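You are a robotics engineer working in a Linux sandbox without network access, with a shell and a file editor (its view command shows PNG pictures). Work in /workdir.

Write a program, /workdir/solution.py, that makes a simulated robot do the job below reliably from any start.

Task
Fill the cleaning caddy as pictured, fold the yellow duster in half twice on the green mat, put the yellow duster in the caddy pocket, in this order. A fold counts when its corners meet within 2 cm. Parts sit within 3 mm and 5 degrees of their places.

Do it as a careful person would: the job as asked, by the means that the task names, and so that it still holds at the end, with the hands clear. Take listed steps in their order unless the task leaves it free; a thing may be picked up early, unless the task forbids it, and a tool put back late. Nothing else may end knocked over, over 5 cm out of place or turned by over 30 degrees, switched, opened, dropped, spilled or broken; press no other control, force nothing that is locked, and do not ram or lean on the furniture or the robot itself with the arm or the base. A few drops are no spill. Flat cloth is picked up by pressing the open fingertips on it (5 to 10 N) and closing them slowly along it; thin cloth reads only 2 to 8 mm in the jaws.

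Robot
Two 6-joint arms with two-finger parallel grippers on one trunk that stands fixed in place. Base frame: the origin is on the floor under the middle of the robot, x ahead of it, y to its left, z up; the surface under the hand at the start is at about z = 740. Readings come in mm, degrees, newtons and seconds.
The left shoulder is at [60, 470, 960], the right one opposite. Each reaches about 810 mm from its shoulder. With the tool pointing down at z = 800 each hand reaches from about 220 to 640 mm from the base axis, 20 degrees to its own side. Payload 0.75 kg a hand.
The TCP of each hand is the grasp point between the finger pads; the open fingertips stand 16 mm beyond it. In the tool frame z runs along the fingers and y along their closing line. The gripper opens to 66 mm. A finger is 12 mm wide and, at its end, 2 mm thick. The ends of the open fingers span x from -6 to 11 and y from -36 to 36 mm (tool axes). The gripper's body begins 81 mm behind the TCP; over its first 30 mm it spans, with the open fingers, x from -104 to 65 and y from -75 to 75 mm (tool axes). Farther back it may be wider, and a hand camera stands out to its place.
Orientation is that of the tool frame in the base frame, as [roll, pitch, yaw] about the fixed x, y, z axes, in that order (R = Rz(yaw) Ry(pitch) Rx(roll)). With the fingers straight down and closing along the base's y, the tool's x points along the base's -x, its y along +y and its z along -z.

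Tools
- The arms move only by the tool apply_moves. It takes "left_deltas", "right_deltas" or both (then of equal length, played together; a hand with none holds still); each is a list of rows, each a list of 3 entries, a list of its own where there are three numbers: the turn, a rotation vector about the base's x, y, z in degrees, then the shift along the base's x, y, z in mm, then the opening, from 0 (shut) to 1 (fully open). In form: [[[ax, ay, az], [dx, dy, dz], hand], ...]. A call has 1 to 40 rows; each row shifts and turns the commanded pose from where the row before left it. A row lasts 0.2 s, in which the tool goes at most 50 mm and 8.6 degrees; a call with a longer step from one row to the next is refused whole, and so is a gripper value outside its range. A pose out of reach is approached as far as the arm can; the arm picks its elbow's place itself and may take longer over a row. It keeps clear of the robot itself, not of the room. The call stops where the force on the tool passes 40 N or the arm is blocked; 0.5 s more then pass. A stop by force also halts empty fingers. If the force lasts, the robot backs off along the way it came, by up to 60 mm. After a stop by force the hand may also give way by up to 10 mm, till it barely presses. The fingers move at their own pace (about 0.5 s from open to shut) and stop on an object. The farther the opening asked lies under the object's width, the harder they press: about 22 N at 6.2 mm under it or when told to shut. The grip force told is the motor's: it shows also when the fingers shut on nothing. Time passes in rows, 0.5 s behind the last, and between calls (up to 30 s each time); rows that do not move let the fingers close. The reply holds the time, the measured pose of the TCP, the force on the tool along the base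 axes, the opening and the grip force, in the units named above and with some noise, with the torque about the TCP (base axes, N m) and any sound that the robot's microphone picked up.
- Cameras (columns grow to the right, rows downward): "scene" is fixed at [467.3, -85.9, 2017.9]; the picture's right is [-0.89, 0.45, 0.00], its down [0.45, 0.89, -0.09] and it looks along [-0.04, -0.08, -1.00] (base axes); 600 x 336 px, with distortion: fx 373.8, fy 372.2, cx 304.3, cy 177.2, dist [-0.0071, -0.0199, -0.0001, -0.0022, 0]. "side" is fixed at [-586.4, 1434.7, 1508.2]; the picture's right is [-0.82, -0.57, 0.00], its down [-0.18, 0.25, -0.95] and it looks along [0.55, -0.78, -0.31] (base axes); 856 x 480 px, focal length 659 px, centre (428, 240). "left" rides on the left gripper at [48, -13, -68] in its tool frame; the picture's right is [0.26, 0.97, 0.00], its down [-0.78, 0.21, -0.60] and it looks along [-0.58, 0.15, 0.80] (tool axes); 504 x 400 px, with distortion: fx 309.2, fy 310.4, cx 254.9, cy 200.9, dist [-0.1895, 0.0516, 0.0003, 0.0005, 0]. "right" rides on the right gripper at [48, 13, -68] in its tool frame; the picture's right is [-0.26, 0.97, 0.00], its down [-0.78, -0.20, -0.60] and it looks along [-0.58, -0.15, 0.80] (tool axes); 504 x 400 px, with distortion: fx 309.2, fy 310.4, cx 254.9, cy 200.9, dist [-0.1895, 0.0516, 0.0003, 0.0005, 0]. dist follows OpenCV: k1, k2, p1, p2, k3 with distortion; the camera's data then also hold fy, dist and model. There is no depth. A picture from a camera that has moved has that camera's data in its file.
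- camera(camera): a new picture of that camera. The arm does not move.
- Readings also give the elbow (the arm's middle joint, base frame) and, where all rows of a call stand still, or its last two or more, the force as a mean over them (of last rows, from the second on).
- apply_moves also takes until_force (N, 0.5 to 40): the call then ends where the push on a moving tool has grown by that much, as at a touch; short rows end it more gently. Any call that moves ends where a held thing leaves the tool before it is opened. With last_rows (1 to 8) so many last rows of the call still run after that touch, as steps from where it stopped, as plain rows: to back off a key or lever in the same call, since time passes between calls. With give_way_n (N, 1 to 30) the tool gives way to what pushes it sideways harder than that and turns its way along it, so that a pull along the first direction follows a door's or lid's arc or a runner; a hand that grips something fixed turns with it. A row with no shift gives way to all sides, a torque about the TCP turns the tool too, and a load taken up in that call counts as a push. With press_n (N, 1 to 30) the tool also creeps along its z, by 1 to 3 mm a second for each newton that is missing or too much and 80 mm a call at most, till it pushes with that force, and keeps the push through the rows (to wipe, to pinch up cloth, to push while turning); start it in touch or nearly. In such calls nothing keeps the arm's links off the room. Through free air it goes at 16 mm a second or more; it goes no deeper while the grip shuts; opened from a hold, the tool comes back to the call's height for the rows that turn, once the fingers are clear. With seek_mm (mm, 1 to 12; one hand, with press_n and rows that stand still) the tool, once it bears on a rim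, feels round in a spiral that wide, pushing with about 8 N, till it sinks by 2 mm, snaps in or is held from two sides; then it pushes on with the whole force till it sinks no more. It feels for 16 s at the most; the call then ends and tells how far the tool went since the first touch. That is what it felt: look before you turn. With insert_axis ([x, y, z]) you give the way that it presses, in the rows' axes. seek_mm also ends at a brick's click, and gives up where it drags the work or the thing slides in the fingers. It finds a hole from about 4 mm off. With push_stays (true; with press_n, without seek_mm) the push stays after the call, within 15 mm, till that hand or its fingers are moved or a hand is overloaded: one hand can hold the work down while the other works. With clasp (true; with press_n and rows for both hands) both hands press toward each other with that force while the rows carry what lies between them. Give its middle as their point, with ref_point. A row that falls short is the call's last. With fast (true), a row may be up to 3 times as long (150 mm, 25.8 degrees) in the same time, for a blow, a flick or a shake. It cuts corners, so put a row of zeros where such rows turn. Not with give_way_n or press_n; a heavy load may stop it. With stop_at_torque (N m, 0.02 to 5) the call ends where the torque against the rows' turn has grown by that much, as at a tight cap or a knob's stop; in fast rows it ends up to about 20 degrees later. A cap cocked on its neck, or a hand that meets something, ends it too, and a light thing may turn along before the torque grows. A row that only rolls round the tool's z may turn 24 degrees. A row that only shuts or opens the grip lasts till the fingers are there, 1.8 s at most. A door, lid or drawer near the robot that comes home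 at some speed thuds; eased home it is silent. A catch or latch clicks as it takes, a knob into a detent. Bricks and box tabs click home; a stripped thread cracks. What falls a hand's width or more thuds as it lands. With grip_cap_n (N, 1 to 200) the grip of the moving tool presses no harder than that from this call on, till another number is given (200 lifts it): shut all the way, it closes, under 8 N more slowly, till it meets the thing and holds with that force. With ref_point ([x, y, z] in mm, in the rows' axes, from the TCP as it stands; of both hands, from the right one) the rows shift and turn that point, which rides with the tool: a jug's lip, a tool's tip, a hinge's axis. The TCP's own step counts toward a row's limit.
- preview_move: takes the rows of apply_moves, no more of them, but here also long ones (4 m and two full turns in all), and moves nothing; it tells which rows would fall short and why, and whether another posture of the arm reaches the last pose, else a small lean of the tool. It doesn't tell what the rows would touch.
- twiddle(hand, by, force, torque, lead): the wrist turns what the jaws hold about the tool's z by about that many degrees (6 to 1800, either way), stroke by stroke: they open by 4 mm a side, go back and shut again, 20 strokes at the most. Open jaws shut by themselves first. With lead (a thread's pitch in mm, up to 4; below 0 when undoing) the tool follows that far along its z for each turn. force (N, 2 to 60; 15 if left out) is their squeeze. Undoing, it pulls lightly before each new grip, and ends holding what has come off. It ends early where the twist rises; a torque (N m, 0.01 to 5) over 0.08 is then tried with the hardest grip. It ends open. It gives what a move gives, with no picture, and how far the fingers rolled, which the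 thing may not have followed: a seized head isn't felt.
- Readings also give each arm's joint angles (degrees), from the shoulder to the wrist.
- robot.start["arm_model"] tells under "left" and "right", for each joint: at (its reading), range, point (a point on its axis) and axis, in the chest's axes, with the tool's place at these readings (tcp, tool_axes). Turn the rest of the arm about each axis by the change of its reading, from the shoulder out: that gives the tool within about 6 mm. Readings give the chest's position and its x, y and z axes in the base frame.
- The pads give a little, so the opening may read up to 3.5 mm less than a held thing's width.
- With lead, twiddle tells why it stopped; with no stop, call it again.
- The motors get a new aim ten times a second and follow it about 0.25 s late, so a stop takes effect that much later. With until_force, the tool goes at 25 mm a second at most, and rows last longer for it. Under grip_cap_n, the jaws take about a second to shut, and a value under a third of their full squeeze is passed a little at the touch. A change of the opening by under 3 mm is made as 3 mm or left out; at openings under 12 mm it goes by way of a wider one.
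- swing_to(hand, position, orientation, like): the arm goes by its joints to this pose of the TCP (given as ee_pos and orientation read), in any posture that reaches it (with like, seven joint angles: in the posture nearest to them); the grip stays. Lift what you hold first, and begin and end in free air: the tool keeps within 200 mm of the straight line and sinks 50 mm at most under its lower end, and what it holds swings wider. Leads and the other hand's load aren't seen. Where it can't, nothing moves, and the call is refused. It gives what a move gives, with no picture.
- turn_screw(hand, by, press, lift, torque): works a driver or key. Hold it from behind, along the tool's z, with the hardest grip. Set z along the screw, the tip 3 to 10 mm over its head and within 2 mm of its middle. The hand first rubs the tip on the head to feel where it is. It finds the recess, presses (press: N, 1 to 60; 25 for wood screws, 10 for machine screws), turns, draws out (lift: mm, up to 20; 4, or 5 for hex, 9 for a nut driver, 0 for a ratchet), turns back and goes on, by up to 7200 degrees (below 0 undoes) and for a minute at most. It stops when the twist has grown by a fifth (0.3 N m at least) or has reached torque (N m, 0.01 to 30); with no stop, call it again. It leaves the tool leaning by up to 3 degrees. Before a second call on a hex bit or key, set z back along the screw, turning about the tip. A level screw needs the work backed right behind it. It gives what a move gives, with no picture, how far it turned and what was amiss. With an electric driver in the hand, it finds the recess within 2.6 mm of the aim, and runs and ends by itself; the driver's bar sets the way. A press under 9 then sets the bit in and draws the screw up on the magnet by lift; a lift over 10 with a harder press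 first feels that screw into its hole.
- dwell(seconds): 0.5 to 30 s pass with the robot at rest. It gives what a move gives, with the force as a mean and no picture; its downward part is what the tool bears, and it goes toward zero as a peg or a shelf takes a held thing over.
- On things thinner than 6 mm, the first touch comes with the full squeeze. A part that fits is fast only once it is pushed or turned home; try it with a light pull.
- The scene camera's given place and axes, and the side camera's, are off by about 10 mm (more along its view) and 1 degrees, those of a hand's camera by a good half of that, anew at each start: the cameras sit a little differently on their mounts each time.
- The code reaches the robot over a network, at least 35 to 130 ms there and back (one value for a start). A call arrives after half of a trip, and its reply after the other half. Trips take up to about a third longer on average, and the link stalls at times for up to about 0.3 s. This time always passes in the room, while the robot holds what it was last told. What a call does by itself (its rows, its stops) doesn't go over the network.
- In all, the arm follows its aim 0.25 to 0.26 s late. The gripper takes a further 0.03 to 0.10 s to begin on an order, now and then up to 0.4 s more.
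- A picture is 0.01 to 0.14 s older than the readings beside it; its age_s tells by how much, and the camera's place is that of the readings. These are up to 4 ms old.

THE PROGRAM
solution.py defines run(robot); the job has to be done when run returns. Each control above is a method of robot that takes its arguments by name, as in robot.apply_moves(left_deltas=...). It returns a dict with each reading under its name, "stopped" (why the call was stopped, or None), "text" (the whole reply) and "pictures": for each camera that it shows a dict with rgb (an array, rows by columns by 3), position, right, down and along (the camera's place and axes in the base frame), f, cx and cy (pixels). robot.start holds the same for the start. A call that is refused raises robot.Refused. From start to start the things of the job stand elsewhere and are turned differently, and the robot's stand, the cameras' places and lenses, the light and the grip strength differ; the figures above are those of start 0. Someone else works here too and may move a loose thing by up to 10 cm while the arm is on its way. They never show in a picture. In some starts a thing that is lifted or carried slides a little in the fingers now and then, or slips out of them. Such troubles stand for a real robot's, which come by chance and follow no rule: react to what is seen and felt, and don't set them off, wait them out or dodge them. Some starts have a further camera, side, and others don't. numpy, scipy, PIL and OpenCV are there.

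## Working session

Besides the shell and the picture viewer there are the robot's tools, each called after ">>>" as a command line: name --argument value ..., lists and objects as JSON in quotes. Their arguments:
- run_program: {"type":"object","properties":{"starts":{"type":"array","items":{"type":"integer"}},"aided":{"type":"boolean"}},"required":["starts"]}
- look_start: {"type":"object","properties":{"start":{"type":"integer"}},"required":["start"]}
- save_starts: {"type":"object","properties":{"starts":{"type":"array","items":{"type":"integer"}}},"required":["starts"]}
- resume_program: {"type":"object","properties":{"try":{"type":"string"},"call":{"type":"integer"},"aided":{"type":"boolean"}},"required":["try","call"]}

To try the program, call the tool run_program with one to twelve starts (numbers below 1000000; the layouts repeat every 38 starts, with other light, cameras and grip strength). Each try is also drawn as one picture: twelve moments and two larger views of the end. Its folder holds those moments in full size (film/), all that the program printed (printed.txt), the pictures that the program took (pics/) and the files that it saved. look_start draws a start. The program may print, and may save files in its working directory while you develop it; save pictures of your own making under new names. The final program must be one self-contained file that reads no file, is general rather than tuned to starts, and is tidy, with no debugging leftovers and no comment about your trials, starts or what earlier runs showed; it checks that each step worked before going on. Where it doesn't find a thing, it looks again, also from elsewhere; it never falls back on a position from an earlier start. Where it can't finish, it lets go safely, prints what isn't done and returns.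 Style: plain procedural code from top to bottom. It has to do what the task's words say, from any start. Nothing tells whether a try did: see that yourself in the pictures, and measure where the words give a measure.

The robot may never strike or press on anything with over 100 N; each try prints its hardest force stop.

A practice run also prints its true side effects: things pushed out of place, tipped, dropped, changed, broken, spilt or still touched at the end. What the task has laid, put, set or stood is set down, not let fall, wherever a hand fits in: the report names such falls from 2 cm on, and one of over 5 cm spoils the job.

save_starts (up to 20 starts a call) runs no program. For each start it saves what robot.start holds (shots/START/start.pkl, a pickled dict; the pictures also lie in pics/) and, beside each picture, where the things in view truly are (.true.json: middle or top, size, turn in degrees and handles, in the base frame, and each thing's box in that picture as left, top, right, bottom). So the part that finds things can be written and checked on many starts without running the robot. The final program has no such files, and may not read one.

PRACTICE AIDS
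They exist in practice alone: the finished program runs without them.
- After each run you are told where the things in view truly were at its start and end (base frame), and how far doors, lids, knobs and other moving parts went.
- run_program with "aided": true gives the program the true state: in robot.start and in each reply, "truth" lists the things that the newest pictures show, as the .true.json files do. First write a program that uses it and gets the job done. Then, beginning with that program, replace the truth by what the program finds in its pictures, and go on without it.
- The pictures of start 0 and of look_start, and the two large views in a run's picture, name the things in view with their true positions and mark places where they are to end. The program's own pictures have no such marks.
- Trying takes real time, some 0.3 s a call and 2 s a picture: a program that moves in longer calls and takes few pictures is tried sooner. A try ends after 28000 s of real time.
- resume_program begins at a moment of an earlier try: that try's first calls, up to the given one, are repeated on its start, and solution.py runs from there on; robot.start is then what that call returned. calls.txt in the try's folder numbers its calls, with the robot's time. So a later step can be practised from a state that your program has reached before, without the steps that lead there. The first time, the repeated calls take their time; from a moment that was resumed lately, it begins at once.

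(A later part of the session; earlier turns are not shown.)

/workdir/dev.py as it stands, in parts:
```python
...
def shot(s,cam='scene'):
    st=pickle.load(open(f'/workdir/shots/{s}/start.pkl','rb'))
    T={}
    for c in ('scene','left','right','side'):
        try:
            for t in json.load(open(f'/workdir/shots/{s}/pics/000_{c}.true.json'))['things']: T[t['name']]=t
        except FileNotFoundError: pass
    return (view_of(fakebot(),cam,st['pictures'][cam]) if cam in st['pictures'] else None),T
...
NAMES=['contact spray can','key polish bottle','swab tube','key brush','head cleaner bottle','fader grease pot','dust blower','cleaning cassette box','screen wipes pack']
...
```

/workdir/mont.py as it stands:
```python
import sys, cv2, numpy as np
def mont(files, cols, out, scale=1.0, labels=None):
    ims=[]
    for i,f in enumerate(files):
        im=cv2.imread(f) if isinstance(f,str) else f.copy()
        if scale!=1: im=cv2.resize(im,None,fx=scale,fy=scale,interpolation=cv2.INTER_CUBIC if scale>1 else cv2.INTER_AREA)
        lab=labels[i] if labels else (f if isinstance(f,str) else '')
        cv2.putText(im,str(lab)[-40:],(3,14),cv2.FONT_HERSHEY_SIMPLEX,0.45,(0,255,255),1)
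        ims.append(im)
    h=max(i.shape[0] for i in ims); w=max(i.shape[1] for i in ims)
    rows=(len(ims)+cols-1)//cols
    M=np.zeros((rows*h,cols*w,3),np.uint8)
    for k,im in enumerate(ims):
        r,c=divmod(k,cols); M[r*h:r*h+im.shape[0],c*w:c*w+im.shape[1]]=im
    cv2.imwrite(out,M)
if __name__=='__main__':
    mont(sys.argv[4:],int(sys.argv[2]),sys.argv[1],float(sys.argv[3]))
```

View /workdir/v/a.png

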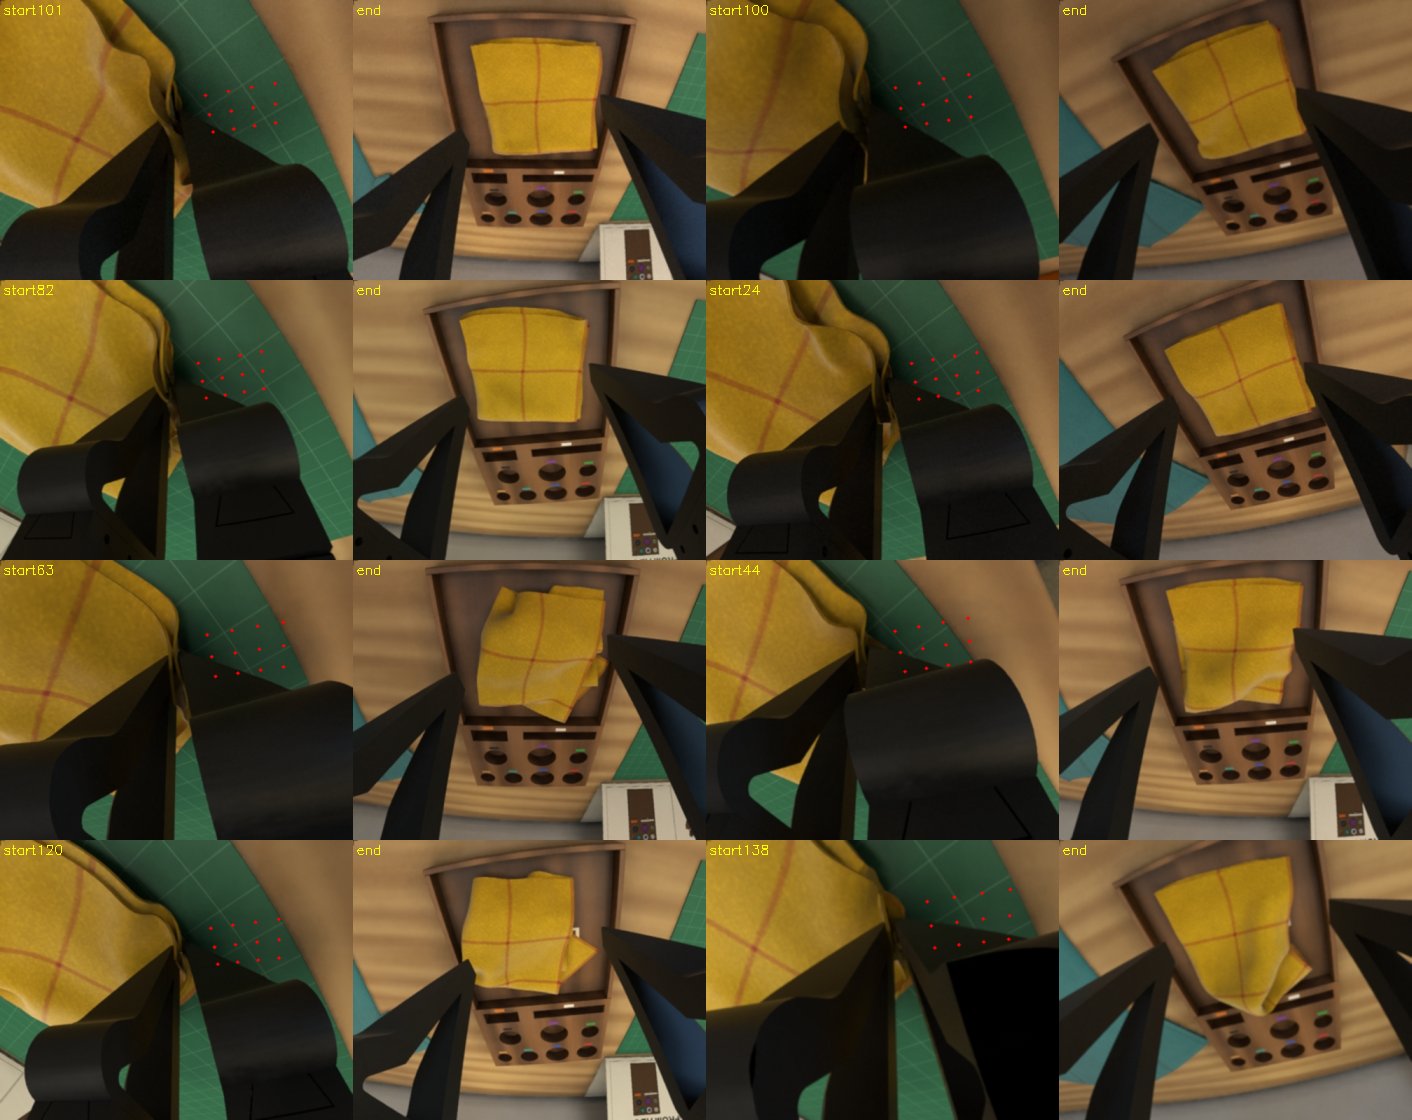

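```bash
cd /workdir && python3 - <<'E'
from dev import *
for s in range(38):
    v,T=shot(s); m=np.array(T['green mat']['top']); 
    on=[n.split()[-1] for n in NAMES if n in T and np.all(np.abs(np.array(T[n]['centre'])-m)[:2]<[195,205])]
    if on: print(s,on,end='; ')
E
cat src/p3_room.py src/p8_handle.py
```

```text
8 ['pack']; 12 ['bottle']; 14 ['can']; 27 ['bottle']; 

# ---------------------------------------------------------------- keeping clear of things

def box_points(low, high, spacing):
    axes = [np.linspace(a, b, int(np.ceil((b - a) / spacing)) + 1) for a, b in zip(low, high)]
    points = np.stack(np.meshgrid(*axes), -1).reshape(-1, 3)
    return points[np.any((points == low) | (points == high), 1)]


def finger_points(gap):
    """Points on both fingers, in the tool frame."""
    back = np.array([0., 6, 12, 20, 28, 37, 46, 56, 66, 80])
    low, high = np.maximum(-3.5 - .3 * back, -24), np.minimum(8.5 + .3 * back, 30)
    return np.concatenate([(low + (high - low) * along, side * (gap / 2 + out * (2 + .28 * back)), 16 - back)
                           for side in (-1, 1) for out in (0, 1) for along in (0, .5, 1)], 1).T


def body_points(hand):
    """Points on the gripper's rail, motor and cameras and on the wrist, in the tool frame."""
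    camera = CAMERA_AT[hand] + [4, 0, -6]
    return np.concatenate([box_points([-20, -75, -108], [20, 75, -81], 15), box_points(camera - 14, camera + 14, 14),
                           box_points([-104, -24, -140], [-50, 24, -88], 18),
                           box_points([-30, -32, -230], [30, 32, -110], 32)])


BODY = {hand: body_points(hand) for hand in HANDS}


def solid(centre, half, R=np.eye(3), is_round=False):
    return {'centre': np.array(centre, float), 'half': np.array(half, float), 'R': R, 'round': is_round}


def distance_to(solids, points):
    """How far each point is from the nearest of these boxes and cylinders."""
    flat = np.ascontiguousarray(points.reshape(-1, 3).T)
    least = np.full(flat.shape[1], np.inf)
    for s in solids:
        over = np.abs(s['R'].T @ flat - (s['centre'] @ s['R'])[:, None])
        if s['round']:
            over[0] = np.sqrt(over[0] ** 2 + over[1] ** 2)
        over -= s['half'][:, None]
        least = np.minimum(least, np.sqrt(np.sum(np.maximum(over, 0) ** 2, 0)) + np.minimum(over.max(0), 0))
    return least.reshape(points.shape[:-1])


def furniture(bot):
    """The table, the robot's own stand, the leaflet behind the mat, and the synthesizer's end of the table."""
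    foot, frame = bot['leaflet']
    return [solid([500, 0, TABLE - 500], [2000, 2000, 500]), solid([0, 0, 640], [192, 800, 200]),
            solid(foot + frame @ [146, 0, 96], [84, 212, 153], frame @ rot_y(30)),
            solid(foot + frame @ [20, 1000, 0], [260, 290, 80], frame)]


def clearance(hand, p, R, gap, solids, load=()):
    points = np.concatenate([finger_points(gap), BODY[hand], np.reshape(load, (-1, 3))])
    return distance_to(solids, p + points @ R.T).min()


def path_clearance(hand, path, gap, solids, load=()):
    points = np.concatenate([finger_points(gap), BODY[hand], np.reshape(load, (-1, 3))])
    return distance_to(solids, np.array([p + points @ R.T for p, R in (forward(hand, q) for q in path)])).min()


def raised(hand, p, R, z):
    """The pose lifted to a height, and drawn towards the shoulder as far as the arm's reach demands."""
    p = at_height(p, max(p[2], z))
    for _ in range(40):
        if inverse(hand, p, R)[2] >= JOINT_LOW[2] - 1:
            break
        p = p + 5 * unit(at_height(SHOULDER[hand], p[2]) - p)
    return p, R


def route(bot, hand, p, R, solids, margin=20., pace=28.):
    """Joint angles that take a hand to a pose: directly if the way is free, else up, over and down."""
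    here, goal, gap, load = pose(bot, hand), (p, R), bot[hand]['gap'], bot[hand]['load']
    margin = min(margin, *(clearance(hand, *end, gap, solids, load) - 1.5 for end in (here, goal)))
    best = (-np.inf, None)
    for z, back in ((0, 0), (880, 0), (920, 0), (960, 0), (1000, 0), (1000, 70), (1060, 70), (1060, 160)):
        first, last = (raised(hand, end[0] + back * unit(at_height(SHOULDER[hand] - end[0], 0)), end[1], z)
                       for end in (here, goal))
        path = arc(hand, inverse(hand, *first), inverse(hand, *last), pace)
        if z:
            path = line(hand, here, first, pace) + path + line(hand, last, goal, pace)
        free = path_clearance(hand, path, gap, solids, load)
        if free > best[0]:
            best = (free, path)
        if free >= margin:
            break
    return best[1]


def unexplored(bot):
    """What the hands keep clear of while they don't know yet what stands on the table."""
    return furniture(bot) + [solid([500, 0, TABLE], [2000, 2000, 115])]


def parking_pose(hand):
    """A pose at a hand's own side, out of the other hand's way and out of the scene camera's view."""
    return SHOULDER[hand] + [210, -SENSE[hand] * 150, 60], tool_frame(-SENSE[hand] * 35)


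def park(bot, hands, solids):
    follow(bot, {hand: route(bot, hand, *parking_pose(hand), solids) for hand in hands})


def viewpoint(hand, target, distance, R):
    """The pose with this turn of the tool at which its camera sees the target just above the open fingertips."""
    return target - R @ (CAMERA_AT[hand] + distance * turn(CAMERA_TURN[hand]) @ unit(np.array([0, -.2, 1]))), R


def viewpoints(hand, target, distances, solids, steepness=.7, count=600, margin=25):
    """Poses within reach and clear of things from which a hand's camera looks down on the target."""
    rng, found = np.random.default_rng(0), []
    for _ in range(count):
        towards = heading(target - SHOULDER[hand]) + rng.uniform(-50, 50)
        R = tool_frame(towards, rng.uniform(-30, 60), rng.uniform(-170, 170))
        p, R = viewpoint(hand, target, rng.uniform(*distances), R)
        if (-unit(target - p - R @ CAMERA_AT[hand])[2] > steepness and joint_room(hand, p, R) > 5
                and clearance(hand, p, R, FULL_OPENING, solids) > margin):
            found.append((p, R))
    return found


def most_varied(hand, poses, count):
    """So many of the poses, as different in their joint angles as can be, in an order that is short to travel."""
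    q = np.array([inverse(hand, *candidate) for candidate in poses]) / [25, 25, 35, 40, 30, 80]
    chosen = [int(np.argmin(q[:, 5]))]
    while len(chosen) < min(count, len(poses)):
        chosen.append(int(np.argmax(norm(q[:, None] - q[chosen]).min(1))))
    return [poses[i] for i in sorted(chosen, key=lambda i: q[i, 5])]


def look_from(bot, hand, p, R, solids):
    path = route(bot, hand, p, R, solids)
    follow(bot, {hand: path + path[-1:] * 2}, {hand: [bot[hand]['grip']]})
    return look(bot, hand)


# ---------------------------------------------------------------- handling the parts

# Stages on the way into a hole: the share of the lean that is left and the low edge's offset, both along
# the foot's x and y, and that edge's height over the rim.
ROUND_ENTRY = [((0, 1), (0, -2), 6), ((0, 1), (0, -2), -2), ((0, 1), (0, 1.2), -3.2), ((0, 1), (0, 1.2), -6),
               ((0, .4), (0, .4), -8), ((0, 0), (0, 0), -10)]
BOX_ENTRY = [((1, 1), (-4, -2.2), 6), ((1, 1), (-4, -2.2), -2), ((1, 1), (-2, 1), -2.8), ((1, .4), (0, .6), -5),
             ((1, 0), (2, 0), -6), ((.3, 0), (2, 0), -7.5), ((0, 0), (0, 0), -10)]


def above(bot, hand, tool, gap):
    """The nearest pose over this one at which the hand and its load are well clear of everything."""
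    for rise in range(30, 200, 15):
        higher = raised(hand, *tool, tool[0][2] + rise)
        if clearance(hand, *higher, gap, obstacles(bot), bot[hand]['load']) > 22:
            break
    return higher


def withdraw(bot, hand):
    """Lift a hand, gently and straight up at first."""
    here = pose(bot, hand)
    first, last = raised(hand, *here, here[0][2] + 24), above(bot, hand, here, bot[hand]['gap'])
    follow(bot, {hand: line(hand, here, first, 6) + line(hand, first, last, 16) + [inverse(hand, *last)] * 2})


def note_hold(bot, hand, name, held):
    """Note a part's pose in the hand; its load includes room for the part to slide down."""
    points = held[0] + part_points(name) @ held[1].T
    bot[hand].update(holds=name, held=held, load=np.concatenate([points, points - 12 * pose(bot, hand)[1][2]]))


def note_release(bot, hand):
    bot['last seen'][bot[hand]['holds']] = pose(bot, hand)[0]
    bot[hand].update(holds=None, load=())


def is_gripping(arm):
    return arm['gap'] > max(arm['width'] - 22, 4) and arm['squeeze'] > 2


def in_tool_frame(view):
    return {**view, 'p': view['mount'][0], 'R': view['mount'][1], 'open': np.ones_like(view['rgb'][..., 0])}


def marks_on(name, view, held):
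    """A gripped part's exact pose in the hand, and the points on its edges that a picture shows, with their directions.

    A soft part is flattened between the pads.
    """
    part, view = PARTS[name], in_tool_frame(view)
    scale = np.array([1, (view['gap'] + 2) / part['width'] if 'soft' in part else 1, 1])
    points, along = part_edges(part, (view['p'] - held[0]) @ held[1] / scale)
    points, along = held[0] + points * scale @ held[1].T, unit(along * scale) @ held[1].T
    shown = ~meets_fingers(view['p'], points - view['p'], view['gap'], 0)
    points, along = points[shown], along[shown]
    change = fit_pose([view], lambda eye: (points, along), np.zeros(3), np.eye(3), np.array([.6, 1.2, .5, .6, .3, .6]), (8, 5, 3))[:2]
    points, along, held = change[0] + points @ change[1].T, along @ change[1].T, compose(change, held)
    pixels, _, good, _ = measure_edges(view, points, along, 5, ())
    points = view['p'] + unit(rays(view, pixels) @ view['R'].T) * norm(points - view['p'])[:, None]
    return held, ((points[good] - held[0]) @ held[1], along[good] @ held[1])


def mark_hold(bot, hand):
    held, bot[hand]['marks'] = marks_on(bot[hand]['holds'], look(bot, hand), bot[hand]['held'])
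    say('   marks', len(bot[hand]['marks'][0]), held[0] - bot[hand]['held'][0], turn_of(held[1] @ bot[hand]['held'][1].T))  # DEV
    note_hold(bot, hand, bot[hand]['holds'], held)


def fit_hold(marks, views, held, sunk=0.):
    """How well pictures bear out a part in the hand, from 0 to 1, and its pose there.

    It can slide between the pads and swing about them. So much of its foot is hidden.
    """
    centre, shown, best = invert(held)[0], marks[0][:, 2] > sunk - 3, (0, held)
    edges, views = (marks[0][shown] - centre, marks[1][shown]), [in_tool_frame(view) for view in views]
    guesses = [(0, 0, 4), (0, 0, 9), (0, 0, 16)] + [(slide, swing, 12) for swing in (0, -5, 5, -11, 11, -20, 20, -32, 32)
                                                    for slide in (0, -4, 4, -8, -13, -20)][1:]
    for count, (slide, swing, reach) in enumerate(guesses):
        R = rot_y(swing) @ held[1]
        reaches = [reach] + [r for r in (11, 7, 4, 3, 2) if r < reach]
        p, R, _, share = fit_pose(views, lambda eye: edges, R[:, 2] * slide, R, np.array([3, .3, 3, .3, 4, .3]), reaches)
        foot = p - R @ centre
        best = max(best, (share - min(.006 * norm(foot - held[0]), .08), (foot, R)), key=lambda fit: fit[0])
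        if best[0] > (.85 if count < 8 else .75):
            break
    return best


def check_hold(bot, hand, views, sunk=0.):
    """Update how the part sits in the hand: from all these pictures if they agree, else from the last."""
    arm = bot[hand]
    if not is_gripping(arm):
        raise Trouble(f'the {arm["holds"]} is not in the hand')
    share, held = fit_hold(arm['marks'], views[-1:], arm['held'], sunk)
    if len(views) > 1:
        joint = fit_hold(arm['marks'], views, arm['held'], sunk)
        share, held = joint if joint[0] > share - .08 else (share, held)
    say('   held', arm['holds'], 'gap %.1f' % arm['gap'], held[0] - arm['held'][0], turn_of(held[1] @ arm['held'][1].T), 'share %.2f' % share)  # DEV
    if share > .45:
        note_hold(bot, hand, arm['holds'], held)


def centred(name, held):
    """A part's pose once the pads have pushed it into the middle and squared it up with themselves."""
    p, R = held
    axis = unit(R[:, 2] * [1, 0, 1])
    across = np.array([0., 1., 0.])
    square = np.c_[np.cross(across, axis), across, axis]
    turns = [square @ rot_z(angle) for angle in (0, 90, 180, 270)]
    R_new = max(turns, key=lambda t: np.trace(t.T @ R)) if 'size' in PARTS[name] else square
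    height = -p @ R[:, 2]
    return (p + R[:, 2] * height) * [1, 0, 1] - axis * height, R_new


def look_closely(bot, hand, name, R):
    """Bring a part's pose up to date from a near picture; it may have been moved a little, or be gone."""
    old = bot['parts'][name]
    middle = middle_of(name, old)
    view = inspect(bot, hand, middle, R, 175, obstacles(bot), other_parts(bot, name))
    share, bot['parts'][name] = pin_down(bot, name, [view], old)
    if share < .7 and not seek_part(bot, name, [view], middle[:2] - 130, middle[:2] + 130,
                                    standing_turns(name) if is_standing(old) else lying_turns(name)) and share < .5:
        bot['last seen'][name] = middle
        del bot['parts'][name]
    if name not in bot['parts'] or norm(middle_of(name, bot['parts'][name]) - middle) > 25:
        raise Trouble(f'the {name} is not where it was')


def pick_up(bot, hand, name, grip, tool):
    """Take a part with this grip, from about this pose of the tool."""
    TAG[0] = 'pick ' + name  # DEV
    look_closely(bot, hand, name, tool[1])
    tool = best_reach(hand, name, bot['parts'][name], grip['at'], grip['gap'], obstacles(bot, name))[1]
    if tool is None:
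        raise Trouble(f'the {name} has to be taken in another way')
    travel(bot, hand, above(bot, hand, tool, grip['gap']), obstacles(bot), gap=grip['gap'])
    near = raised(hand, *tool, tool[0][2] + 24)
    follow(bot, {hand: line(hand, pose(bot, hand), near, 16) + line(hand, near, tool, 6)})
    say('   first', pose(bot, hand)[0] - tool[0])  # DEV
    settle(bot, hand, *tool, 3)
    say('   grip', hand, name, 'tilt %.0f' % np.degrees(np.arccos(-tool[1][2, 2])), grip['at'][0], 'off', pose(bot, hand)[0] - tool[0])  # DEV
    bot[hand]['width'] = grip['width']
    set_grip(bot, hand, grip['width'], 3)
    set_grip(bot, hand, 0, 2)
    note_hold(bot, hand, name, centred(name, compose(invert(pose(bot, hand)), bot['parts'].pop(name))))
    if not is_gripping(bot[hand]):
        raise Trouble(f'the fingers missed the {name}')
    mark_hold(bot, hand)
    withdraw(bot, hand)


def tool_for(bot, hand, where):
    """The tool's best pose for having the held part at a pose, or None."""
    arm, end = bot[hand], (where[0] + 4 * UP, where[1])
    return best_reach(hand, arm['holds'], end, invert(arm['held']), arm['width'] + ROOM_TO_LET_GO, obstacles(bot))[1]


def aligned(bot, hand, where):
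    """The tool's pose, turned as little as can be, for having the held part at a pose."""
    M = where[1].T @ pose(bot, hand)[1] @ bot[hand]['held'][1]
    angle = np.degrees(np.arctan2(M[1, 0] - M[0, 1], M[0, 0] + M[1, 1]))
    spin = rot_z(180 * np.round(angle / 180) if 'size' in PARTS[bot[hand]['holds']] else angle)
    return compose((where[0], where[1] @ spin), invert(bot[hand]['held']))


def carry_over(bot, hand, where):
    """Carry the held part to well above a pose, and see that it still sits fit to go there; gives the picture."""
    for _ in range(3):
        tool = tool_for(bot, hand, where)
        if tool is None:
            break
        travel(bot, hand, above(bot, hand, tool, bot[hand]['gap']), obstacles(bot), rest=2)
        view = look(bot, hand)
        check_hold(bot, hand, [view])
        p, R = aligned(bot, hand, (where[0] + 4 * UP, where[1]))
        cost = strain(hand, p, R) + crowding(hand, p, R, bot[hand]['gap'] + ROOM_TO_LET_GO, obstacles(bot))
        if norm((p - tool[0])[:2]) < 12 and cost < np.inf:
            return view
    raise Trouble(f'the {bot[hand]["holds"]} cannot be put there as it is held')


def hover(bot, hand, where, height):
    """Lower the held part to some height over a pose, and take a picture there."""
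    path = line(hand, pose(bot, hand), aligned(bot, hand, (where[0] + height * UP, where[1])), 10)
    follow(bot, {hand: path + path[-1:] * 2})
    return look(bot, hand)


def let_go(bot, hand, where, room):
    arm, name = bot[hand], bot[hand]['holds']
    note_release(bot, hand)
    bot['parts'][name] = where
    arm['grip'] = (arm['gap'] - 3) / FULL_OPENING
    set_grip(bot, hand, room + (arm['width'] if 'soft' in PARTS[name] else arm['gap'] + 1), 3)
    withdraw(bot, hand)


def set_down(bot, hand, where):
    TAG[0] = 'set ' + bot[hand]['holds']  # DEV
    views = [carry_over(bot, hand, where), hover(bot, hand, where, 18)]
    check_hold(bot, hand, views)
    p, R = aligned(bot, hand, where)
    follow(bot, {hand: line(hand, pose(bot, hand), (p + 6 * UP, R), 5) + line(hand, (p + 6 * UP, R), (p - UP, R), 2)})
    say('   set', where[0], 'off', pose(bot, hand)[0] - p, bot[hand]['force'])  # DEV
    let_go(bot, hand, where, ROOM_TO_GRIP)


def way_in(bot, rim):
    """Poses of the right tool that ease its part into a hole, from an upright pose at the rim.

    It comes down leaning, with the low edge or corner of its foot well inside the hole, slides on till that
    meets the wall, and straightens up.
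    """
    arm, best = bot['right'], (-np.inf, None)
    part, solids = PARTS[arm['holds']], other_parts(bot, arm['holds'])
    points = arm['held'][0] + part_points(arm['holds']) @ arm['held'][1].T
    slopes = np.degrees(np.arcsin(np.minimum(np.array([6., 2.3]) / part['foot'], .19)))
    for side in [(-1, -1), (-1, 1), (1, -1), (1, 1)] if 'size' in part else [rot_z(a)[:2, 0] for a in range(0, 360, 30)]:
        frame, signs = (rim[1], np.array(side)) if 'size' in part else (rim[1] @ rot_z(heading(side) - 90), np.array([0, 1]))
        low, poses = np.r_[signs * part['foot'], 0], []
        for shares, ahead, up in BOX_ENTRY if 'size' in part else ROUND_ENTRY:
            pitch, roll = signs * slopes * shares
            lean = frame @ rot_y(pitch) @ turn([-roll, 0, 0])
            foot = rim[0] + frame @ (low + np.r_[signs * ahead, up]) - lean @ low
            poses.append(compose((foot, lean @ frame.T @ rim[1]), invert(arm['held'])))
        free = min(clearance('right', *tool, arm['gap'], solids, points) for tool in poses[:4])
        towards_camera = unit(frame @ low) @ poses[-1][1][:, 0]
        merit = min(free, 10) + min(joint_room('right', *poses[0]), 6) + (2 * towards_camera if 'size' in part else abs(towards_camera))
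        best = max(best, (merit, poses), key=lambda option: option[0])
    return best[1]


def enter(bot, offset):
    """Try to get the right hand's part down into its hole, aiming off by an offset; tells whether it went in."""
    arm, home = bot['right'], seat(bot['caddy'], bot['right']['holds'])
    p, R = aligned(bot, 'right', home)
    over, *below = way_in(bot, compose((p + HOLE_DEPTH * UP + offset, R), arm['held']))
    move(bot, 'right', *over, 4)
    bias = (pose(bot, 'right')[0] - over[0]) * [.4, .4, 0]
    log = [pose(bot, 'right')[0] - over[0]]  # DEV
    for goal, turned in below:
        move(bot, 'right', goal - bias, turned, 1.5)
        log.append(np.r_[pose(bot, 'right')[0] - goal, arm['force'][2]])  # DEV
        if pose(bot, 'right')[0][2] - goal[2] + arm['force'][2] / 4 > 3.6:
            say('   STUCK', offset[:2], *log)  # DEV
            return False
    say('   IN', offset[:2], *log)  # DEV
    fingertips = np.min(finger_points(arm['gap']) @ R[2])
    move(bot, 'right', at_height((p + offset + pose(bot, 'right')[0]) / 2, max(p[2] - 1, home[0][2] + HOLE_DEPTH + 1 - fingertips)), R, 3)
    say('   down', pose(bot, 'right')[0] - p, arm['force'])  # DEV
    check_hold(bot, 'right', [look(bot, 'right')], HOLE_DEPTH + 3)
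    return is_seated(compose(pose(bot, 'right'), arm['held']), home, 7)


def is_seated(where, home, within):
    say('   seated?', where[0] - home[0], 'tilt %.1f' % np.degrees(np.arccos(min(1, where[1][:, 2] @ home[1][:, 2]))))  # DEV
    return norm(where[0] - home[0]) < within and where[1][:, 2] @ home[1][:, 2] > np.cos(np.radians(within))


def is_in_its_hole(bot, name):
    """Look at a part's hole, if need be from two more sides."""
    home, blockers = seat(bot['caddy'], name), other_parts(bot, name) + caddy_solids(bot['caddy'])
    target = middle_of(name, home) + 15 * UP
    for roll in (None, -50, 50):
        view = look(bot, 'right') if roll is None else inspect(
            bot, 'right', target, facing('right', target, 0, roll), 190, obstacles(bot), other_parts(bot, name))
        p, R, in_sight, share = fit_part(name, [view], *home, blockers, [2, 2, 2, 1, 1, 1], (10, 7, 4, 2))
        say('   check', name, 'n %d share %.2f' % (in_sight, share))  # DEV
        if in_sight > 20 and share > .55 and is_seated((p, R), home, 6):
            return True
    return False


def insert(bot):
    """Put the right hand's part into its hole, with new pictures for each try."""
    name = bot['right']['holds']
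    TAG[0] = 'insert ' + name  # DEV
    for attempt in range(8):
        views = [carry_over(bot, 'right', seat(bot['caddy'], name))]
        if not check_caddy(bot, views[0]) and attempt % 3 == 0 or attempt == 4:
            find_caddy(bot)
            continue
        views.append(hover(bot, 'right', seat(bot['caddy'], name), HOLE_DEPTH + 13))
        check_hold(bot, 'right', views)
        check_caddy(bot, views[1])
        if enter(bot, rot_z(137 * attempt)[:, 0] * 1.5 * (attempt > 1)):
            let_go(bot, 'right', seat(bot['caddy'], name), ROOM_TO_LET_GO)
            say('   END', name, truth_of(name))  # DEV
            if not is_in_its_hole(bot, name):
                del bot['parts'][name]
                raise Trouble(f'the {name} is not in its hole')
            bot['filled'].append(name)
            return
        withdraw(bot, 'right')
    raise Trouble(f'the {name} does not go into its hole')


def advance(bot, name):
    """Take a part to its hole, or if the right hand can't do that well, to a place from which it can."""
    if name not in bot['parts']:
        find_again(bot, name)
    start = bot['parts'][name]
    cost, grip, tool, _ = plan_carry(bot, 'right', name, start, [(0, seat(bot['caddy'], name))], {})
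    hand, end = 'right', None
    for lying in (False, True):
        if cost > (1e3 if lying else 5):
            ends = meeting_places(bot, name, lying)
            for carrier in HANDS:
                plan = plan_carry(bot, carrier, name, start, ends, {})
                if plan[0] + 1 < cost:
                    hand, (cost, grip, tool, end) = carrier, plan
    if grip is None:
        raise Trouble(f'there is no way to take the {name}')
    pick_up(bot, hand, name, grip, tool)
    if end is None:
        insert(bot)
    else:
        set_down(bot, hand, end)


def put_aside(bot, hand):
    """Set a part down on a free place: upright if its hold allows, else lying."""
    for lying in (False, True):
        for _, where in meeting_places(bot, bot[hand]['holds'], lying):
            if tool_for(bot, hand, where):
                make_way(bot, hand, obstacles(bot))
                return set_down(bot, hand, where)
    raise Trouble(f'there is no place for the {bot[hand]["holds"]}')


def empty_hands(bot):
    """After a mishap: lift the hands clear, and set down what they still hold."""
    for hand in HANDS:
        if bot[hand]['holds'] and not is_gripping(bot[hand]):
            note_release(bot, hand)
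        if not bot[hand]['holds']:
            set_grip(bot, hand, max(bot[hand]['gap'], bot[hand]['width']) + ROOM_TO_LET_GO)
        if clearance(hand, *pose(bot, hand), bot[hand]['gap'], obstacles(bot) + unexplored(bot), bot[hand]['load']) < 10:
            withdraw(bot, hand)
        if bot[hand]['holds']:
            put_aside(bot, hand)


def stow(bot, name):
    """Get a part into its hole, whatever mishaps there are on the way; tells whether that worked."""
    say('==', name)  # DEV
    mishap = False
    for _ in range(12):
        try:
            if mishap:
                empty_hands(bot)
            advance(bot, name)
            mishap = False
        except Trouble as trouble:
            print(f'{trouble}; trying again')
            say('TROUBLE', trouble)  # DEV
            mishap = True
        if name in bot['filled']:
            return True
    return False
```

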